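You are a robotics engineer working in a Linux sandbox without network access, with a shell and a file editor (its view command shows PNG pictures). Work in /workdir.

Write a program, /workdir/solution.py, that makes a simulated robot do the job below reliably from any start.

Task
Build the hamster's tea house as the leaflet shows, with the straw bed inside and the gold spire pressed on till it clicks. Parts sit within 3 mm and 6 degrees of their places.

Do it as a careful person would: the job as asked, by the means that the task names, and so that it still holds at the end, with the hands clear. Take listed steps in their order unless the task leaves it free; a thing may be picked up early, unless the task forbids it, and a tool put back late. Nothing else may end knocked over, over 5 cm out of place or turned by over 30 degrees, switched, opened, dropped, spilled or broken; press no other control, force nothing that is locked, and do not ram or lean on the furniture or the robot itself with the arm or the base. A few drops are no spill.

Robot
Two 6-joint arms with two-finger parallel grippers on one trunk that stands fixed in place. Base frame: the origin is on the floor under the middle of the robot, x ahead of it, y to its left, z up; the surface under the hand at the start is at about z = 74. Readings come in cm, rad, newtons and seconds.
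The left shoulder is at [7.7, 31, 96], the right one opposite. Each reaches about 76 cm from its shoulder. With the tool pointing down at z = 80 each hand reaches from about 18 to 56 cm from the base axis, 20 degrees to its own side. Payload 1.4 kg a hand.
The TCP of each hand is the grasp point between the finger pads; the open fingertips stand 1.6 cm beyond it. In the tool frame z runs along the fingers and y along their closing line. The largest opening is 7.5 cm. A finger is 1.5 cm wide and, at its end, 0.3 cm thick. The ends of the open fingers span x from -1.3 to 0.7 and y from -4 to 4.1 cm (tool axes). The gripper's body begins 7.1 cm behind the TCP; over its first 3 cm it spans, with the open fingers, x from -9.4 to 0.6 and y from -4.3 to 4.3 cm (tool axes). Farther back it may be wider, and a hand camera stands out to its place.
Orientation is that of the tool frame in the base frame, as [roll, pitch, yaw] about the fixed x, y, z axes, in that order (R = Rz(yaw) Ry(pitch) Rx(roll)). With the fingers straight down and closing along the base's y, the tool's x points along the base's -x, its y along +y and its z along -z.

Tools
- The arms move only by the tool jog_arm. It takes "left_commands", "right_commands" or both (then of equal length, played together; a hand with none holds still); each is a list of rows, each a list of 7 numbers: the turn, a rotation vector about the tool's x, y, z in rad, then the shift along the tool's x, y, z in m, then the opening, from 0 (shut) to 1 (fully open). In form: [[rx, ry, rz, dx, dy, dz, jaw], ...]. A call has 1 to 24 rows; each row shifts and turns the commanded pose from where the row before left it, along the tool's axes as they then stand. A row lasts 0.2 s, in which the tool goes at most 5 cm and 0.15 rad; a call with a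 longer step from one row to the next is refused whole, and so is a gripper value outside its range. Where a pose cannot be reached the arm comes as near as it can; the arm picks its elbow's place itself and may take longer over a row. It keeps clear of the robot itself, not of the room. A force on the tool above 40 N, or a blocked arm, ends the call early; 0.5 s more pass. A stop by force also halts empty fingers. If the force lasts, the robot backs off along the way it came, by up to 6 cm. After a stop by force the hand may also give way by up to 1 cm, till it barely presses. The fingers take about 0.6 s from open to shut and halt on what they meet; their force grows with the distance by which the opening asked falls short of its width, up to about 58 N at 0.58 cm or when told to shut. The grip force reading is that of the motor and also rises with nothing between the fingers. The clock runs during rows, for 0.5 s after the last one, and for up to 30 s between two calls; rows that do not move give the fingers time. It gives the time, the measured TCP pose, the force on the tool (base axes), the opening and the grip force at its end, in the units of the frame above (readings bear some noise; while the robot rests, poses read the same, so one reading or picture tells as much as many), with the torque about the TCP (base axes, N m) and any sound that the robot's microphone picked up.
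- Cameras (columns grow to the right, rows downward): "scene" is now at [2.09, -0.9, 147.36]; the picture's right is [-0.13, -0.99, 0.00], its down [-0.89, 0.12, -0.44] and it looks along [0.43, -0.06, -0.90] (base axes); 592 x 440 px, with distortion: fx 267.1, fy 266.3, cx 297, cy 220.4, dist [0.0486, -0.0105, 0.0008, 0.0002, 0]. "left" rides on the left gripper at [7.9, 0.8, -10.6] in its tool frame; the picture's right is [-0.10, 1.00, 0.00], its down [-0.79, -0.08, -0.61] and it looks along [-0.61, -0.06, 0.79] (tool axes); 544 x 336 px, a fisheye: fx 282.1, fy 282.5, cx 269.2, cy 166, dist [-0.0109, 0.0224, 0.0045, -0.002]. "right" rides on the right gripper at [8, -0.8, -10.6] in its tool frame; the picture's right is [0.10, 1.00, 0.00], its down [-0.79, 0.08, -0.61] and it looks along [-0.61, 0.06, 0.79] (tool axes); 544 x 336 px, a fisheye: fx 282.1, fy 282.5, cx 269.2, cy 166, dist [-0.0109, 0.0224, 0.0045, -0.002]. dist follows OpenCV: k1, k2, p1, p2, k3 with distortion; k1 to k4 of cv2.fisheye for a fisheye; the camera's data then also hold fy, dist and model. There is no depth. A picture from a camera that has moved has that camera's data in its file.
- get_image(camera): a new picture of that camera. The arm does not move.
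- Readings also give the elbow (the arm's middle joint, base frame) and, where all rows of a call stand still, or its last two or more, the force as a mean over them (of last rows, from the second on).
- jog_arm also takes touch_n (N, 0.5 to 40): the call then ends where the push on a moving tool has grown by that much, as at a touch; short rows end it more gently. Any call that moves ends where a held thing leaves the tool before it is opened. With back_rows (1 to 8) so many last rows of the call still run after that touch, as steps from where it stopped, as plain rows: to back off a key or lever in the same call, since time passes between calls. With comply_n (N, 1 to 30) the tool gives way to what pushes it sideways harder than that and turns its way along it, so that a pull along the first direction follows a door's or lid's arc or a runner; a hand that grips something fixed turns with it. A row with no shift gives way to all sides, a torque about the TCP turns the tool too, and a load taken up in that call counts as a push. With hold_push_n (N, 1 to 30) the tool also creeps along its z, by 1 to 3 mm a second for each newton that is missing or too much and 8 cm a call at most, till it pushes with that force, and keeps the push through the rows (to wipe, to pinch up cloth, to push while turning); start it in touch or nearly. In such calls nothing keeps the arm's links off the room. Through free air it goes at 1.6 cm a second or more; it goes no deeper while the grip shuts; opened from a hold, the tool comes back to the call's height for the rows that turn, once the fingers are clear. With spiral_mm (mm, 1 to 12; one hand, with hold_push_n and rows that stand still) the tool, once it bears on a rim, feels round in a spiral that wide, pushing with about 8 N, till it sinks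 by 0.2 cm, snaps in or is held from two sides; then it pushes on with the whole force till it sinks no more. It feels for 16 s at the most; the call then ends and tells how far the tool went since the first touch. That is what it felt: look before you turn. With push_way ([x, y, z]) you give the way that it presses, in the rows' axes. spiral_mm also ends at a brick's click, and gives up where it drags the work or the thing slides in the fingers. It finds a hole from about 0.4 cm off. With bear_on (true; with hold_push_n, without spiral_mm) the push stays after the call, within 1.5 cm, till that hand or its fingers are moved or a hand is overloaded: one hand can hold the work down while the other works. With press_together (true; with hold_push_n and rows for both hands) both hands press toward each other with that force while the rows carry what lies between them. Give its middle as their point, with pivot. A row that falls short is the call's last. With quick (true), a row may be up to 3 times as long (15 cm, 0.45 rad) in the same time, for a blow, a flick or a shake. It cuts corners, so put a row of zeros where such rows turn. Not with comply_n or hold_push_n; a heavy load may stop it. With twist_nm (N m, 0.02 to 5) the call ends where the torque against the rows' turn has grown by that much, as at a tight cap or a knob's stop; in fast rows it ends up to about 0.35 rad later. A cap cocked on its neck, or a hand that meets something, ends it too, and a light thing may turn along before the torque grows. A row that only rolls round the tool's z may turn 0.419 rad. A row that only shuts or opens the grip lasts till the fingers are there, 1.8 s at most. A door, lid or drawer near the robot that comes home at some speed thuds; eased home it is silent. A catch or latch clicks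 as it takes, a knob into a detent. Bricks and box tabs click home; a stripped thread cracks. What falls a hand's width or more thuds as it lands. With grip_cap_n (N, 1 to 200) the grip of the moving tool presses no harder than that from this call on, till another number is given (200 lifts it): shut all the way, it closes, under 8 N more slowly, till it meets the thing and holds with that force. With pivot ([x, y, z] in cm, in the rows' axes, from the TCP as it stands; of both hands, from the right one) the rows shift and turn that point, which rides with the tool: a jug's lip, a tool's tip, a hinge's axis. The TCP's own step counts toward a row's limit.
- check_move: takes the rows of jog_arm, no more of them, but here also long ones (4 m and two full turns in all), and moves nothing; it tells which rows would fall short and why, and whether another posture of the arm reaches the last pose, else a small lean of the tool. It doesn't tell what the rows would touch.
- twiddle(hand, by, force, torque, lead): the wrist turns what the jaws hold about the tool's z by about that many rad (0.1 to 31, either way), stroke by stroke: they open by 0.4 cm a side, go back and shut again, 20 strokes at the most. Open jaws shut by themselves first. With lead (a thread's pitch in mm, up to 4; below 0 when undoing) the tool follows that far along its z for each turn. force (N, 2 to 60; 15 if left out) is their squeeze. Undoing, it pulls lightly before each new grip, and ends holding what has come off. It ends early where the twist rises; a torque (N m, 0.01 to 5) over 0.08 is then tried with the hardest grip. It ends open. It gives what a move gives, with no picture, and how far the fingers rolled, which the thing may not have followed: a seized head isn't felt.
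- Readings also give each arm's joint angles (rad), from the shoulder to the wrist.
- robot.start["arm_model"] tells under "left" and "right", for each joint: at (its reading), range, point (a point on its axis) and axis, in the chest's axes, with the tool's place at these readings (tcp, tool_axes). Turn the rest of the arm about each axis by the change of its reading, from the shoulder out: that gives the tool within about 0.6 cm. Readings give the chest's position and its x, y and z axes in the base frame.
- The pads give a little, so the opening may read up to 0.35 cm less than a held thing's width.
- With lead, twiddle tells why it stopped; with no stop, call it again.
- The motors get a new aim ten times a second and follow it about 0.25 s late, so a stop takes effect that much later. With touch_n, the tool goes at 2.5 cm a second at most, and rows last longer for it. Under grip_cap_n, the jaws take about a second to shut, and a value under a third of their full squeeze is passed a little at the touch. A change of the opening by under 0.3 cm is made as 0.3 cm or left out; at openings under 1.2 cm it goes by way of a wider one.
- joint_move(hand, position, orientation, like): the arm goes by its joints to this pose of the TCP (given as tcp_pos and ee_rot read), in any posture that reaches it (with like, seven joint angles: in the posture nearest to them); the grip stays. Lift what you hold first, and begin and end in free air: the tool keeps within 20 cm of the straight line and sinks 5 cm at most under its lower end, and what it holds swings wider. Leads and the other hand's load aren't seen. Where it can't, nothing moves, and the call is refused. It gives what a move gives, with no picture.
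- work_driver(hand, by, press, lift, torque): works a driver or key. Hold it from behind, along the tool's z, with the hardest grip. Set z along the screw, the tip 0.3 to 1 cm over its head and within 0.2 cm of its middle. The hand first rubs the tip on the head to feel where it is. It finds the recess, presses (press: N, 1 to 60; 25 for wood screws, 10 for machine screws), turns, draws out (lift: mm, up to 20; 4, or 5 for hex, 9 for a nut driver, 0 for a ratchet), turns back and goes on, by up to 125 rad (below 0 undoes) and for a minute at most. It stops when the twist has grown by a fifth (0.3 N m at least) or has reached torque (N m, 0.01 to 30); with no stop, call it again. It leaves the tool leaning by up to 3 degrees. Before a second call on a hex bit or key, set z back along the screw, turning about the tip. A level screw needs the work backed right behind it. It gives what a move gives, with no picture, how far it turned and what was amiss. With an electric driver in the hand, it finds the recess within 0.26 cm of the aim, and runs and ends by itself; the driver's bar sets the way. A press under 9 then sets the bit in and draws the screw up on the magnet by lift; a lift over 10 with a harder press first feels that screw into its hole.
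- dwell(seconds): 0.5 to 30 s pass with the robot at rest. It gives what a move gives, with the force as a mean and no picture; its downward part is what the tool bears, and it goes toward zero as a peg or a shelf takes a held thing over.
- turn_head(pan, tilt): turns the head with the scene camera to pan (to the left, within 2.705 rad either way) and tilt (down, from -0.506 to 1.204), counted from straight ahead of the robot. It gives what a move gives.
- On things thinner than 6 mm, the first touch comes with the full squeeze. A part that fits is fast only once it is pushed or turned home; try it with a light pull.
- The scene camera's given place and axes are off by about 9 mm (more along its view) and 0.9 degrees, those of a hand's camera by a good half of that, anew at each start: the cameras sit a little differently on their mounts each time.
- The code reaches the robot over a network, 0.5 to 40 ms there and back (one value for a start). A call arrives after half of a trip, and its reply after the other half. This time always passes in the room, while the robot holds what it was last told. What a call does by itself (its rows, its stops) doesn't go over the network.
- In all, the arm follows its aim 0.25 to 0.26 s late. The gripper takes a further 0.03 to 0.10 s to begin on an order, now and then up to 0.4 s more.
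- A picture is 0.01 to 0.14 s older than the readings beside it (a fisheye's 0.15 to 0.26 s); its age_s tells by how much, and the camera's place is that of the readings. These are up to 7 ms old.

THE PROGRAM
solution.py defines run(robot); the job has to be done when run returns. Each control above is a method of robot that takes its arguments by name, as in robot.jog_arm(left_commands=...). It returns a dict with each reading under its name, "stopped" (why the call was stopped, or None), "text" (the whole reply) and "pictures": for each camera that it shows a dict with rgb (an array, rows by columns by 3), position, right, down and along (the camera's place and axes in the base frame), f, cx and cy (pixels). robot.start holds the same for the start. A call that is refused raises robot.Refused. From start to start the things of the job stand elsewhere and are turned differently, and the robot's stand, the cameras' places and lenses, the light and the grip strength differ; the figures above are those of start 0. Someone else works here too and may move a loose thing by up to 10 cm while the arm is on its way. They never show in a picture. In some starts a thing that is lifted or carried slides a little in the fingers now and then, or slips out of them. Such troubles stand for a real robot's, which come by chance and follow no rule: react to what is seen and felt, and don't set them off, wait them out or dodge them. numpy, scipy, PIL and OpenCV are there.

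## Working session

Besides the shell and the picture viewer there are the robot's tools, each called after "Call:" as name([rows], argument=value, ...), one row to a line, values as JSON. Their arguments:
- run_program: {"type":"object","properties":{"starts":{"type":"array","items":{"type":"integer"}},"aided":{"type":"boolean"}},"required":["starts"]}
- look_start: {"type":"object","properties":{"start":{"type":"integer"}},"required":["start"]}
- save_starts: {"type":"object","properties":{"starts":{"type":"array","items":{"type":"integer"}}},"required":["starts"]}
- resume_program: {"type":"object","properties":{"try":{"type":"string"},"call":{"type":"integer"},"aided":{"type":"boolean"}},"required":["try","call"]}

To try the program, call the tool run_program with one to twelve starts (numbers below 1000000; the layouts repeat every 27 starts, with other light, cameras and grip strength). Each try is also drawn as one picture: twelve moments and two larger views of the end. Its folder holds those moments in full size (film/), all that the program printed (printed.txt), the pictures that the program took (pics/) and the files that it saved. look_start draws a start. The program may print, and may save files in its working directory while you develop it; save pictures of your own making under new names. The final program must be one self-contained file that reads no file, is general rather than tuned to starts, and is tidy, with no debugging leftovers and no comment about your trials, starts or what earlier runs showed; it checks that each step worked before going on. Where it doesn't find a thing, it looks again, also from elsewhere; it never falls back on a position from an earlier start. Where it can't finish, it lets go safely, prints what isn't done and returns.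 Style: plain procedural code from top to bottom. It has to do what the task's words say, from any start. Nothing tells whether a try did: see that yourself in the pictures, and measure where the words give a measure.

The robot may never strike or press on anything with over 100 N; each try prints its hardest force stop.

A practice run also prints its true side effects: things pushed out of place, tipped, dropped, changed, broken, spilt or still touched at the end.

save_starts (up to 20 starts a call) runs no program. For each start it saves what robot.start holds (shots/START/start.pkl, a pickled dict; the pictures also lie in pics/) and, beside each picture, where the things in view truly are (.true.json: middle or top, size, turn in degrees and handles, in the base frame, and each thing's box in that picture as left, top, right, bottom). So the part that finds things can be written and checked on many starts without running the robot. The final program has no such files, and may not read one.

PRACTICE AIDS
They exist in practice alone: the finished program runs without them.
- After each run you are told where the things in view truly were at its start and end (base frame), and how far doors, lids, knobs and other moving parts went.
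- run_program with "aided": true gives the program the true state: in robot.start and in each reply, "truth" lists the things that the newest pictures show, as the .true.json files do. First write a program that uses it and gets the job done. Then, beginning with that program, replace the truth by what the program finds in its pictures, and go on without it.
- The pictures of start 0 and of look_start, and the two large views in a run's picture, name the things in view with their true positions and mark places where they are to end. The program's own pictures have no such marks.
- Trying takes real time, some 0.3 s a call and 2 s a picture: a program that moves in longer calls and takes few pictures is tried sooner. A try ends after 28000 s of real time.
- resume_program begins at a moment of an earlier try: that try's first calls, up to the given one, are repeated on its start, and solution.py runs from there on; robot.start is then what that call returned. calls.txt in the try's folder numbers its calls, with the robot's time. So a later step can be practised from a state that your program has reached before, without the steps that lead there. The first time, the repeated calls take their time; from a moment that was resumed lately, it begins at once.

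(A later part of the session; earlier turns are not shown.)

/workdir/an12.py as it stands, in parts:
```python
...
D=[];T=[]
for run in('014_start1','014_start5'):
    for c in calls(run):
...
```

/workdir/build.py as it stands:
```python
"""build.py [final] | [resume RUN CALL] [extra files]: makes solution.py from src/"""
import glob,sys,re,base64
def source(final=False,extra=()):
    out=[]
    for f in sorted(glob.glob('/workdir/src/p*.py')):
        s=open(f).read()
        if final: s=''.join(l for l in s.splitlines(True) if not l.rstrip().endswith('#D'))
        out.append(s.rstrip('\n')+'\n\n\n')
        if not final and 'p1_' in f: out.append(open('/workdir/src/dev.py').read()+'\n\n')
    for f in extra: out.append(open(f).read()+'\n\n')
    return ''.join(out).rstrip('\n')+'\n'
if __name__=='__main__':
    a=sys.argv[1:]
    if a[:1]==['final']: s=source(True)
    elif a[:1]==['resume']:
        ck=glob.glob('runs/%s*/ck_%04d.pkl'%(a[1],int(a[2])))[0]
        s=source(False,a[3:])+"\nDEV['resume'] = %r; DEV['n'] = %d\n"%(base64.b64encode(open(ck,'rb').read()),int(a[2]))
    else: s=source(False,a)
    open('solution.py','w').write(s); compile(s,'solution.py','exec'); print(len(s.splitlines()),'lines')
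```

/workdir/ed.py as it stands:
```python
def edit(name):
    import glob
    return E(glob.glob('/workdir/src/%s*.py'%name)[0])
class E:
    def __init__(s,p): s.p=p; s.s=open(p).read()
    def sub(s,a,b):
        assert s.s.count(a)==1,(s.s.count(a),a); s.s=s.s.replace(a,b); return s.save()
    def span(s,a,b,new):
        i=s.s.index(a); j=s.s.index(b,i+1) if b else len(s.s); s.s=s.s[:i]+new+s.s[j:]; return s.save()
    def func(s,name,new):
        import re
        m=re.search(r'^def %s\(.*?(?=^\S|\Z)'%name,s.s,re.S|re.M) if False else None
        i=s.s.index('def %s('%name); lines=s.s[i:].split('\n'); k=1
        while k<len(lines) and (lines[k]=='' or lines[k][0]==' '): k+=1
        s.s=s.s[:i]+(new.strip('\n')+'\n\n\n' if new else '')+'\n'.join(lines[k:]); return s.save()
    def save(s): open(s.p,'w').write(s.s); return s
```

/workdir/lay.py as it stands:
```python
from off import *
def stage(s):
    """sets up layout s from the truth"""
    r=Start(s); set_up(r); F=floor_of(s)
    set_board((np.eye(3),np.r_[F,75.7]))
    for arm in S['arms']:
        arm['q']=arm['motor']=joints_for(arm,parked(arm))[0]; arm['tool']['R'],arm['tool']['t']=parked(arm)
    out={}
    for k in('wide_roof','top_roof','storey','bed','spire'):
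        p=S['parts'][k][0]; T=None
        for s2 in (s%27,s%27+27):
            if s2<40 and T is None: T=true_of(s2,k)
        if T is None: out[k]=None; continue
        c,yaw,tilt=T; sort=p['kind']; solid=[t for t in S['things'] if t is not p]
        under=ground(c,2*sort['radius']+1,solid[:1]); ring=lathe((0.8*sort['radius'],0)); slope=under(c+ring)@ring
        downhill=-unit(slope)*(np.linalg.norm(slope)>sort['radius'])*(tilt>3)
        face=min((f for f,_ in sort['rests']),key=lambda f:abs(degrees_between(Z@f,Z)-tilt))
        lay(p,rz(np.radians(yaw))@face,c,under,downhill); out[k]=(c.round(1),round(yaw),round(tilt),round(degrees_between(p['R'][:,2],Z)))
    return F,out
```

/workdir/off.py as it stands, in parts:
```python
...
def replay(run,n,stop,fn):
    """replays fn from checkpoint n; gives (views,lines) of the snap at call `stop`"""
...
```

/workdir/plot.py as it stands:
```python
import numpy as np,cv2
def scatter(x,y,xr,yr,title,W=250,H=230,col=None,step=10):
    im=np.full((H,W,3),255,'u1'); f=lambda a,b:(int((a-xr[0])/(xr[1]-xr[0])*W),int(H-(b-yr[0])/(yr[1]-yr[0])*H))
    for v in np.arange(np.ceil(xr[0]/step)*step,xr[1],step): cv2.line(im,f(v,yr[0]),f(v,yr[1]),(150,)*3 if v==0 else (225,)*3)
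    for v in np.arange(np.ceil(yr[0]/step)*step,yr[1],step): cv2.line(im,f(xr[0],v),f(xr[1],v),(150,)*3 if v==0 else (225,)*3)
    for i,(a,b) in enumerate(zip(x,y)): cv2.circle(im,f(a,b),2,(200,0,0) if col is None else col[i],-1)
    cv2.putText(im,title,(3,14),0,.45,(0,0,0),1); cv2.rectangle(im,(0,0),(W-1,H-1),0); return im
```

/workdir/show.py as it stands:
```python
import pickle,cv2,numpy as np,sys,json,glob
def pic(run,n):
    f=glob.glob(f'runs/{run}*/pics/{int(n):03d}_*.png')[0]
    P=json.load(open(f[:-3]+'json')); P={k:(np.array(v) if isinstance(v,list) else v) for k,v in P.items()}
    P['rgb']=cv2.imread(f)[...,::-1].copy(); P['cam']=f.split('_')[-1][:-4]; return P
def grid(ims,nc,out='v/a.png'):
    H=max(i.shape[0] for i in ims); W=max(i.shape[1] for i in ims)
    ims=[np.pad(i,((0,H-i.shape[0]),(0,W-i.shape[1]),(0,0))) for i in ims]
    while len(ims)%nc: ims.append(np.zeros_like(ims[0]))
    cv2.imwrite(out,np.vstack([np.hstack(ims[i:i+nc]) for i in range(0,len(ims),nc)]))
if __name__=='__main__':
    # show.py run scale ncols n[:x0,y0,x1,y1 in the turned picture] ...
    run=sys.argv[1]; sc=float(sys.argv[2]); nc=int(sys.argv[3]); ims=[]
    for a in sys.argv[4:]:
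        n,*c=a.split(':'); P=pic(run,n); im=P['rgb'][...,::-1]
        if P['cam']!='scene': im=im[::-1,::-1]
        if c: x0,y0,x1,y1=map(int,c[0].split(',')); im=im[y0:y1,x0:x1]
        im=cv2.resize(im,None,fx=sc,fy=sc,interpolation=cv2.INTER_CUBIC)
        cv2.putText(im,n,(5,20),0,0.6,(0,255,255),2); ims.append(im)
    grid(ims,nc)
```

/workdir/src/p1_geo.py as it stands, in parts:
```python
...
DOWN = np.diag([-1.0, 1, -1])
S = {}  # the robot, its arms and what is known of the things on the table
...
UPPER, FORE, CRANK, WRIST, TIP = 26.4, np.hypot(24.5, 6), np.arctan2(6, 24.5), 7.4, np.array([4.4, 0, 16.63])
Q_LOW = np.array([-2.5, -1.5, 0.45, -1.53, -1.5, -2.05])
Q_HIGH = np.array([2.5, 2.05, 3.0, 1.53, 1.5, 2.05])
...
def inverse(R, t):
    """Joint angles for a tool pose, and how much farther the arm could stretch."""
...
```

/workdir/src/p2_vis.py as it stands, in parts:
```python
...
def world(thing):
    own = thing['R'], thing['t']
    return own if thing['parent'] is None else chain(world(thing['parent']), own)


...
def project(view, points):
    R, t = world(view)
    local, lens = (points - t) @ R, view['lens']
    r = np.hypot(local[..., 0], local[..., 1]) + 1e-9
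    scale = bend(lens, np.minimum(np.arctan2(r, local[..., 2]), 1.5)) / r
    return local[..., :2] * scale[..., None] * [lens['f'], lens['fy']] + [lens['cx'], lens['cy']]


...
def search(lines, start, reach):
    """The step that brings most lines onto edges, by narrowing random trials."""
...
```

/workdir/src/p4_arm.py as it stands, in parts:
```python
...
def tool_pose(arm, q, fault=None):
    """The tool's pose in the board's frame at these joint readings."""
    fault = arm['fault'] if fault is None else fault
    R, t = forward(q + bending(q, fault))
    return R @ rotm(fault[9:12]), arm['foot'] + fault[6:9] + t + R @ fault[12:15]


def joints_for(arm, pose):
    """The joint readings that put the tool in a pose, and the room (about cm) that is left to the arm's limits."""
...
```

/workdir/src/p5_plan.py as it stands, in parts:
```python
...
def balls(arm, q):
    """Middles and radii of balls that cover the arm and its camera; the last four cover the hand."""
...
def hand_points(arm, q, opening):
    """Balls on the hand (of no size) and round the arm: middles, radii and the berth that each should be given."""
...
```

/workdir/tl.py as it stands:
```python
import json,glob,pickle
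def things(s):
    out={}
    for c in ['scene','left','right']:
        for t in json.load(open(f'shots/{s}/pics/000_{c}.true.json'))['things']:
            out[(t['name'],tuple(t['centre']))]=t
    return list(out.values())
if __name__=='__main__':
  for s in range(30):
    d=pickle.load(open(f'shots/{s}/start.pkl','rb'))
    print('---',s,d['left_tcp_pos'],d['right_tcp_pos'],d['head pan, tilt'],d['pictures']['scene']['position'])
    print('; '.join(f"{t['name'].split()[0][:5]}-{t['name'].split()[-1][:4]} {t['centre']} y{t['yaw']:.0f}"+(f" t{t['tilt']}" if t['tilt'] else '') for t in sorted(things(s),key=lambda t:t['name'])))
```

View /workdir/v/a.png

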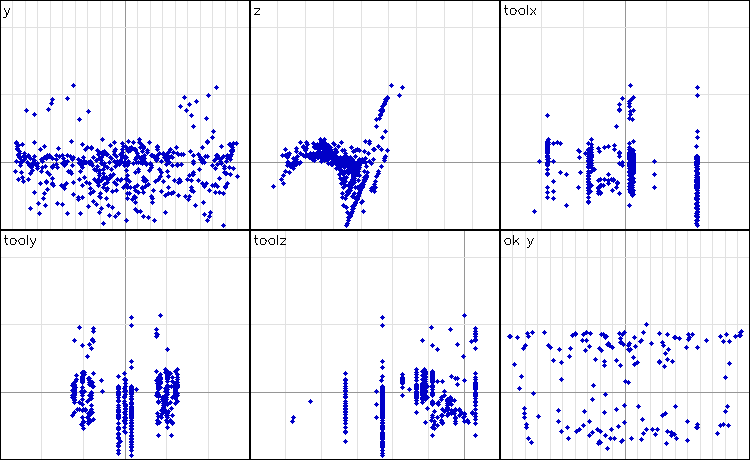

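```bash
cd /workdir; cat >> an13.py <<'E'
for (arm,q),r in zip(B,b):
    if r[0]>1.8:
        P,rr,_=hand_points(arm,q,7.5); d=np.hypot(*(P-arm['foot'])[:,:2].T)-rr; i=d.argmin()
        print(arm['name'],r[0].round(1),'tcp',r[7:].round(0),'axis',d[i].round(1),P[i].round(0),q)
E
python3 an13.py | tail -22
```

```text
[-4.65 -3.18 -1.45 -0.1   0.5   1.48  5.65]
left 4.3 tcp [21. 28. 96.] axis -2.1 [  8.  32. 117.] [ 0.74 -0.47  2.46  1.34 -0.52  1.19]
left 3.8 tcp [16. 26. 96.] axis -2.7 [  4.  30. 120.] [-0.07 -0.39  2.24  1.46  0.04  1.  ]
right 5.6 tcp [ 24. -24.  96.] axis -1.8 [  9. -29. 118.] [ 0.29 -0.75  2.44  0.85  0.08  0.17]
left 2.3 tcp [24. 41. 88.] axis -1.7 [  4.  28. 118.] [ 0.68 -0.42  2.58  0.53 -0.17  0.01]
left 5.5 tcp [24. 41. 96.] axis -4.1 [  6.  30. 113.] [ 0.1  -0.94  2.68  0.56  0.52 -0.25]
right 3.2 tcp [ 23. -20.  88.] axis -3.8 [  7. -30. 119.] [ 0.23 -0.27  2.49  0.73  0.38  0.19]
left 5.0 tcp [24. 30. 88.] axis -3.6 [  7.  30. 119.] [ 0.21 -0.26  2.46  0.8  -0.3  -0.22]
left 4.5 tcp [17. 30. 96.] axis -3.2 [  7.  30. 119.] [ 0.4  -0.53  2.3   1.42 -0.03  0.98]
left 4.2 tcp [18. 20. 96.] axis -3.1 [  5.  31. 118.] [-0.54 -0.65  2.35  1.07 -0.19 -0.09]
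left 3.4 tcp [24. 33. 96.] axis -1.7 [  4.  31. 112.] [-0.46 -1.08  2.69  0.98  0.41 -1.66]
right 4.3 tcp [ 17. -31.  96.] axis -1.8 [  9. -31. 120.] [-0.37 -0.47  2.27  1.43 -0.02 -0.95]
right 3.9 tcp [ 17. -28.  96.] axis -3.7 [  5. -30. 119.] [-0.23 -0.62  2.34  1.35  0.12 -0.66]
right 4.7 tcp [ 17. -24.  96.] axis -4.0 [  5. -30. 119.] [ 0.13 -0.61  2.33  1.48  0.04 -1.92]
right 3.8 tcp [ 17. -13.  96.] axis -2.8 [  5. -31. 117.] [ 0.7  -0.66  2.44  0.81  0.41  0.11]
left 1.8 tcp [20. 34. 82.] axis 2.1 [ 12.  32. 118.] [ 0.32 -0.    2.54  0.68 -0.09 -0.2 ]
right 3.5 tcp [ 23. -35.  96.] axis -2.9 [  5. -29. 116.] [-1.05 -0.66  2.54  0.94  0.77 -0.2 ]
right 3.8 tcp [ 22. -33.  88.] axis -1.8 [  9. -31. 119.] [-0.22 -0.2   2.41  0.92  0.06  0.12]
right 4.6 tcp [ 20. -33.  96.] axis -4.2 [  6. -30. 120.] [ 0.63 -0.32  2.37  1.43 -0.9  -1.19]
left 4.8 tcp [25. 29. 96.] axis -4.1 [  6.  30. 120.] [-0.72 -0.3   2.36  1.03  0.87  0.17]
left 2.7 tcp [22. 26. 96.] axis -2.9 [  7.  28. 113.] [-1.22 -1.2   2.72  1.09  0.66 -1.08]
left 3.2 tcp [19. 34. 96.] axis -4.3 [  6.  30. 118.] [ 0.34 -0.89  2.43  1.28 -0.29 -1.49]
```

```bash
cd /workdir; cat >> an13.py <<'E'
def up(arm,q):
    P,rr,_=hand_points(arm,q,7.5); P=P[rr==0]; M=balls(arm,q)[0]; L=np.linspace(M[0]-6*Z,M[0],4).tolist()+np.linspace(M[0],M[3],14).tolist(); return cdist(P,L).min()
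print('B',np.sort([up(a,q) for (a,q),r in zip(B,b) if r[0]>1.8]))
print('OK',np.sort([up(a,q) for a,q in OK])[:30])
E
python3 an13.py | tail -2
```

```text
B [ 4.88  4.9   4.92  4.96  5.04  5.24  5.3   5.4   6.14  8.39  9.21 11.93 11.94 12.15 12.96 13.17 13.63 13.63 14.35 14.41 15.11]
OK [4.23 4.41 4.68 4.69 4.72 4.74 4.8  4.86 4.94 4.97 5.03 5.1  5.31 5.46 5.49 5.56 5.6  5.68 5.8  6.   6.02 6.09 6.21 6.46 6.51 6.52 6.58 7.   7.15 7.15]
```

```bash
cd /workdir; cat > an14.py <<'E'
exec(open('an13.py').read().split('grid(')[0])
G=[]
for n,p,t in D:
    m=re.search(r"row (\d+): the arm",t); k=int(m[1])-1 if m else len(p)
    G+=[inverse(*x)[0] for x in p[2:k]]
G=np.array(G); O=np.array([q for (a,q),r in zip(B,b) if r[0]>1.8])
def two(i,j,xr,yr):
    return scatter(np.r_[G[:,i],O[:,i]]*10,np.r_[G[:,j],O[:,j]]*10,xr,yr,f'{i+1} {j+1}',step=5,col=[(200,200,200)]*len(G)+[(0,0,255)]*len(O))
grid([two(1,2,(-15,15),(5,31)),two(3,2,(-16,16),(5,31)),two(3,1,(-16,16),(-15,15))],3)
E
python3 an14.py | tail -2
```

```text
527 173
[-4.65 -3.18 -1.45 -0.1   0.5   1.48  5.65]
```

View /workdir/v/a.png

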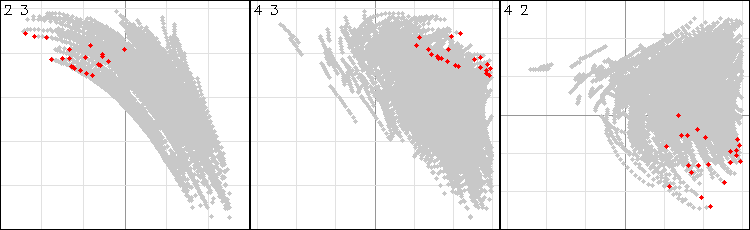

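```bash
cd /workdir; cat > t11.py <<'E'
from off import *
ims=[]
for run,ck,ns in(('014_start1',82,(99,113,125)),('014_start1',131,(146,156)),('014_start1',170,(183,)),('014_start1',216,(230,242))):
    for n in ns:
        try: views,lines=replay(run,ck,n,nextstep)
        except Exception as e: print(n,repr(e)); continue
        part=S['arms'][0]['held']; R,t=world(part)
        for v in views:
            c=project(v,t-.5*R[:,2]); d=np.linalg.norm(t-world(v)[1]); h=int(282*2/d)+2
            im=cv2.getRectSubPix(np.clip(v['rgb'],0,255).astype('u1')[...,::-1].copy(),(2*h,2*h),tuple(map(float,c)))[::-1,::-1]
            ims.append(cv2.resize(im,(300,300),interpolation=cv2.INTER_CUBIC))
grid(ims,4)
E
python3 t11.py
```

```text
(no output)
```

View /workdir/v/a.png

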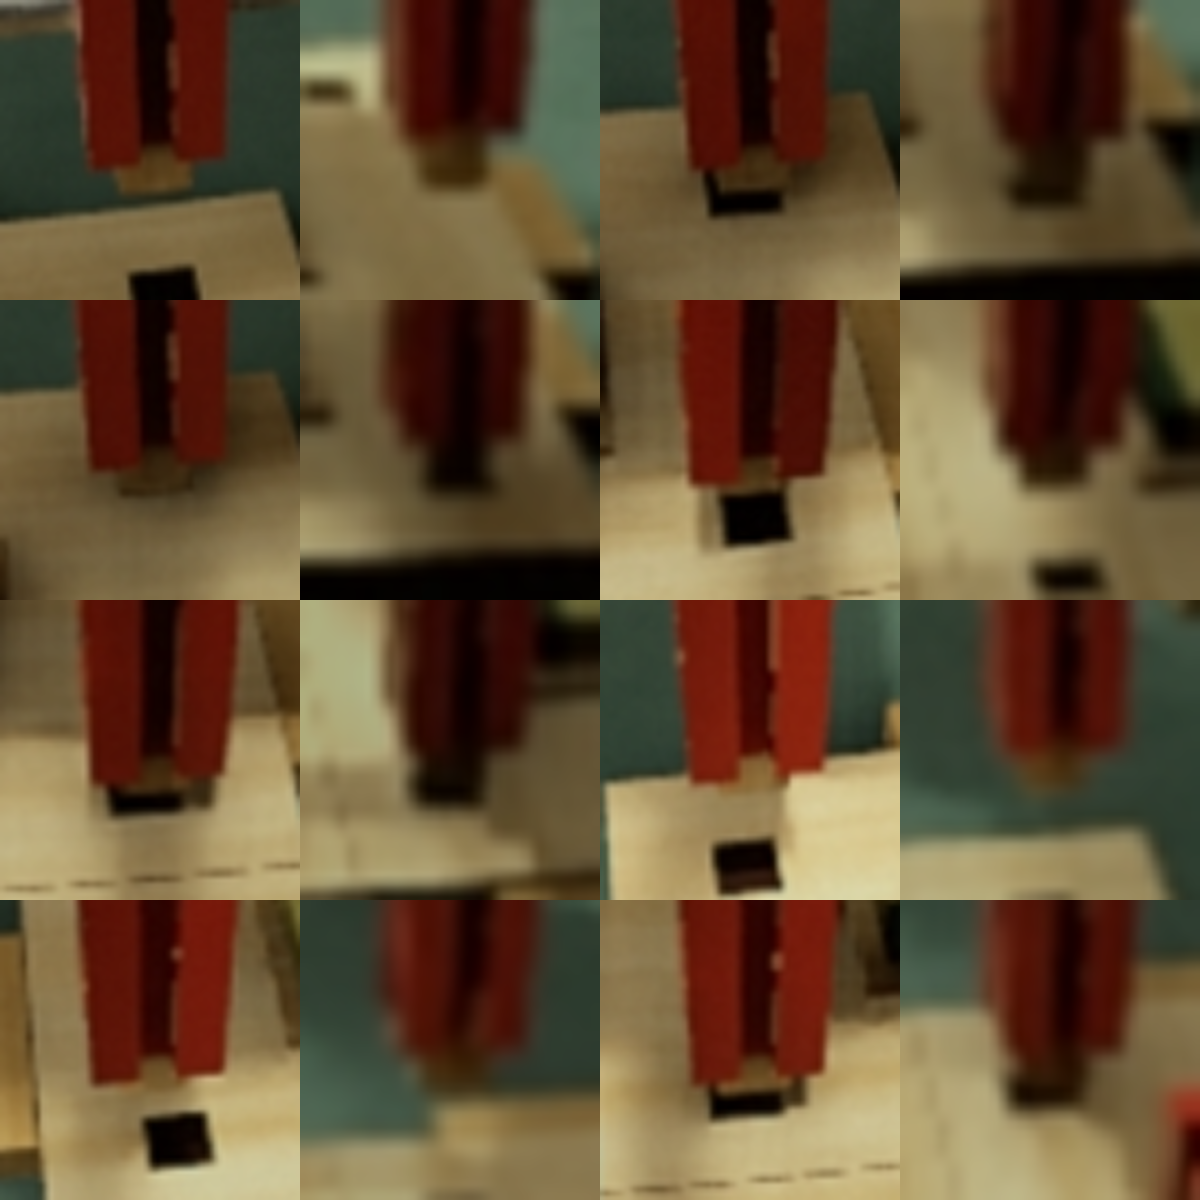

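```bash
cd /workdir; for r in 014_start1 014_start5; do echo $r; grep -B1 "line up 0" runs/$r/log.txt | grep " part " | cut -c1-90; grep "lowered\|placed" runs/$r/log.txt | sed 's/  */ /g' | paste - - | cut -c1-170; done; tail -25 runs/014_start5/log.txt | cut -c1-200 | grep -v guess | tail -12
```

```text
014_start1
[40]   part bed 0.50 [-0.07  0.03 -0.07 -0.11  0.22 -0.47] t [1.51 0.54 3.76] r [ 1.  -0.1
[99]   part post 0.56 [-0.45 -0.01 -0.24 -0.57 -0.42  0.27] t [ 5.69 -5.28  4.76] r [ 1.1 
[146]   part post 0.51 [ 0.01 -0.    0.03 -0.83 -0.03  0.29] t [-3.04 -5.32  3.97] r [ 1.5
[183]   part post 0.44 [-0.16 -0.02 -0.28  0.18 -0.4  -0.02] t [5.64 5.33 4.89] r [ 0.1 -0
[230]   part post 0.50 [-0.14 -0.   -0.26 -0.44 -0.31  0.25] t [-2.87  5.81  4.48] r [ 1.3
[271]   part wall 0.90 [-0.15  0.   -0.01 -0.46 -0.25 -0.05] t [ 5.65  0.07 10.92] r [   0
[327]   part wall 0.77 [-0.07  0.    0.08 -0.39 -0.1  -0.04] t [ 1.63 -5.37 11.62] r [-0.5
[382]   part wall 0.73 [ 0.    0.01 -0.11 -0.38 -0.54 -0.25] t [ 1.53  5.43 11.17] r [  0.
[435]   part wall 0.83 [-0.17 -0.01 -0.12 -0.41 -0.23  0.09] t [-2.6  -0.04 11.04] r [-0.1
[505]   part railing 0.83 [-0.19 -0.01 -0.05 -0.18  0.01  0.05] t [-7.02  4.7   3.33] r [ 
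[559]   part railing 0.87 [-0.05  0.   -0.19  0.01 -2.4  -0.22] t [-6.96 -4.79  3.74] r [ 
[76] lowered 0.05 [ 0.12 -0.03 0. 1.07 -0.51 -0.16]	[82] placed [ 0.07 -0.04 0.02 0. -1.45 0.24]
[125] lowered 0.95 [ 0.13 -0.05 -1.01 0.67 -0.12 0.19]	[131] placed [-0.03 -0.02 0.01 0.3 1.2 0.12]
[164] lowered 0.05 [ 0. -0.03 0. -0.18 -0.7 -0.21]	[170] placed [ 0.01 -0.02 0.01 0.08 0.13 0.28]
[210] lowered 0.06 [-0.03 0.01 -0.02 -0.05 -0.36 -0.34]	[216] placed [-0.03 0.02 0.01 0.13 0.05 -0.44]
[251] lowered -0.09 [-0.02 0.02 -0.03 -0.44 -0.42 -0.03]	[257] placed [-0.03 0.02 -0. 0.16 0.37 0.17]
[305] lowered -0.07 [-0.02 0.09 0.02 -0.04 -0.49 0.18]	[311] placed [-0. -0. -0.03 -0.09 -0.17 0.66]
[359] lowered -0.01 [-0.05 0.08 -0.04 0.07 -0.08 0.3 ]	[365] placed [ 0.01 0.03 0.03 -0.44 0.11 0.29]
[415] lowered 0.05 [ 0.08 -0.03 -0.09 -0.19 -0.93 0.04]	[421] placed [ 0.07 -0.02 0.03 -0.18 0.73 0.58]
[483] lowered 0.24 [ 0.03 -0.03 -0.06 -0.76 -1.1 -0.07]	[489] placed [-0. 0.01 0.01 0.03 0.02 0.02]
[537] lowered -0.03 [ 0.06 0.04 -0.02 -0.05 -1.03 0.25]	[543] placed [ 0.03 0.04 0.01 -0.39 -0.02 -0.03]
[572] lowered 0.06 [ 0.01 0.06 -0.04 1.48 -0.57 -0.15]	[578] placed [ 0.02 -0.01 -0. -0.03 -0.39 0.04]
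014_start5
[40]   part bed 0.55 [-0.15 -0.05  0.53 -0.44 -4.27 -0.11] t [ 1.64 -0.41  3.75] r [-4.1 -
[88]   part post 0.43 [-0.14  0.   -0.07  0.16 -0.06  0.04] t [ 5.54 -5.37  4.13] r [ 0.4 
[145]   part post 0.48 [-0.01 -0.02  0.01  0.57  0.17 -0.18] t [-2.98 -5.25  4.03] r [ 0.6
[184]   part post 0.47 [-0.15 -0.   -0.11 -0.37 -0.32  0.09] t [5.56 5.51 4.34] r [ 1.3  0
[223]   part post 0.47 [-0.15 -0.01 -0.12 -0.17 -0.05  0.04] t [-3.    5.69  4.21] r [ 1.2
[265]   part wall 0.79 [-0.09 -0.   -0.   -0.18  0.02  0.18] t [ 5.7   0.41 10.47] r [   0
[327]   part wall 0.82 [-0.04  0.    0.08 -0.07  0.28  0.01] t [ 1.36 -5.56 10.54] r [ 0.4
[378]   part wall 0.76 [-0.01  0.   -0.09  0.1  -0.13 -0.02] t [ 1.53  5.41 10.73] r [  0.
[430]   part wall 0.82 [-0.18  0.   -0.08 -0.29 -0.03  0.18] t [-2.71  0.16 10.57] r [ 0.8
[481]   part railing 0.91 [ 0.24  0.02  0.05 -0.18 -0.75  0.11] t [-18.41 -50.83  20.18] r
[535]   part railing 0.86 [ 0.13  0.01 -0.15 -0.08 -0.66 -0.19] t [-7.01 -4.8   3.72] r [ 
[65] lowered -0.09 [ 0.24 -0.16 0.24 -0.5 -0.78 -0.25]	[71] placed [ 0.13 -0.15 0.46 -0.07 0.78 -0.5 ]
[122] lowered 1.02 [ 0.2 -0.12 -1.02 0.49 -0.69 -0.26]	[128] placed [-0.02 -0.05 0.02 -1.05 0.11 1.82]
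[164] lowered -0.06 [-0. -0.01 -0.01 0.32 -1.14 -0.32]	[170] placed [-0.01 -0.03 0.02 0.16 0.14 -0.21]
[204] lowered 0.03 [ 0.04 -0.03 -0.04 0.83 -0.55 -0.37]	[210] placed [ 0.02 -0.03 -0. 0.16 0.09 -0.28]
[244] lowered -0.05 [-0.02 0.01 -0.02 -0.19 -0.29 0.09]	[250] placed [-0.01 0.01 -0.01 0.14 0.18 0.28]
[303] lowered 0.06 [ 0.09 -0.07 -0.07 -1.1 -0.21 0.44]	[309] placed [ 0.02 -0.01 -0.03 -0.19 0.61 0.49]
[359] lowered -0.02 [-0.05 0.03 0.05 0.23 -0.11 -0.2 ]	[365] placed [-0.02 0.03 -0. -0.03 -0.13 0.04]
[408] lowered 0.01 [-0.1 -0.01 -0.02 -0.21 -1.05 -0.21]	[414] placed [-0.02 0.01 -0.05 0.05 0.07 0.08]
[457] lowered -0.13 [-0.02 -0. -0.03 -0.65 -0.89 -0.15]	[463] placed [ 0.01 -0. 0. -0.05 -0.13 0.05]
[515] lowered 0.04 [ 0.05 0.11 -0.09 1.47 -0.85 -0.28]	[521] placed [ 0.02 0.05 -0. 0.07 -0.18 -0.38]
[570] lowered 0.95 [-0.15 -0.01 -1.03 -0.49 -0.15 -0.32]	[576] placed [ 0.03 0.01 -0.03 0.38 -0.2 -0.07]
    install(*step)
    ~~~~~~~^^^^^^^
  File "solution.py", line 1605, in install
    place(*pick(part, seats_at(part['kind'], seat)))
           ~~~~^^^^^^^^^^^^^^^^^^^^^^^^^^^^^^^^^^^^
  File "solution.py", line 1418, in pick
    plan = approach(part, seats)
  File "solution.py", line 1375, in approach
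    raise Trouble('the %s is not where it was' % part['kind']['name'])
<run_path>.Trouble: the wide roof is not where it was

[580] ===== end robot t 808.60 real 1323.08 cpu 124.26
```

```bash
cd /workdir; cp -r src src_old1; cat > /tmp/e.py <<'E'
import sys; sys.path.insert(0,'/workdir')
from ed import edit
edit('p1').func('inverse','''
def inverse(R, t):
    """Joint angles for a tool pose, or for many, and how much farther the arm could stretch."""
    x, y, z = (t - R @ TIP).T
    pan, turn = np.arctan2(y, x), (R @ DOWN).T
    ahead, aside = np.cos(pan) * turn[:, 0] + np.sin(pan) * turn[:, 1], np.cos(pan) * turn[:, 1] - np.sin(pan) * turn[:, 0]
    pitch = np.arctan2(ahead[2], turn[2, 2])
    out, up = np.hypot(x, y) - 2 + WRIST * np.sin(pitch), z + WRIST * np.cos(pitch)
    span = np.hypot(out, up)
    elbow = np.arccos(np.clip((span ** 2 - UPPER ** 2 - FORE ** 2) / (2 * UPPER * FORE), -1, 1))
    lean = np.arctan2(out, up) - np.arctan2(FORE * np.sin(elbow), UPPER + FORE * np.cos(elbow))
    q = [pan, lean, elbow + CRANK, pitch + np.pi - lean - elbow - CRANK,
         -np.arcsin(np.clip(aside[2], -1, 1)), np.arctan2(aside[0], aside[1])]
    return np.array(q).T, UPPER + FORE - span
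''')
edit('p1').sub('''    return outer[0] @ inner[0], outer[0] @ inner[1] + outer[1]''','''    return outer[0] @ inner[0], inner[1] @ outer[0].T + outer[1]''')
edit('p4').func('bending','''
def bending(q, fault):
    _, lean, elbow, wrist, swing, _ = q.T
    fore, pitch, none = np.sin(lean + elbow - CRANK), lean + elbow + wrist, 0 * lean
    levers = [none, np.sin(lean) + 0.7 * fore, fore, np.sin(pitch), np.sin(swing) * np.cos(pitch), none]
    return fault[:6] + np.array(levers).T * np.pad(fault[15:], 1)
''').sub("np.pad(fault[15:], 1)","[0, *fault[15:], 0]").sub('''    return q, min(stretch, 20 * (q - Q_LOW).min(), 20 * (Q_HIGH - q).min())''','''    return q, np.minimum(stretch, 20 * np.minimum(q - Q_LOW, Q_HIGH - q).min(-1))''')
E
python3 /tmp/e.py; cat > t12.py <<'E'
from lay import *
stage(0); arm=S['arms'][0]; arm['fault']+=np.random.randn(19)*.01
Q=np.random.uniform(Q_LOW+.1,Q_HIGH-.1,(7,6))*[.3,.3,1,1,1,1]; P=[tool_pose(arm,q) for q in Q]
q,s=joints_for(arm,(np.array([p[0] for p in P]),np.array([p[1] for p in P]))); print(np.abs(q-Q).max(1),s)
print(joints_for(arm,P[0]),Q[0])
t=time.time()
for i in range(1000): joints_for(arm,P[0])
print(time.time()-t)
E
python3 t12.py
```

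```text
[0. 0. 0. 0. 0. 0. 0.] [11.51  3.46  4.46 10.08 11.66  1.79  2.86]
(array([ 0.55,  0.01,  1.62, -0.49, -0.54, -0.56]), np.float64(11.513802913858243)) [ 0.55  0.01  1.62 -0.49 -0.54 -0.56]
0.05994129180908203
```

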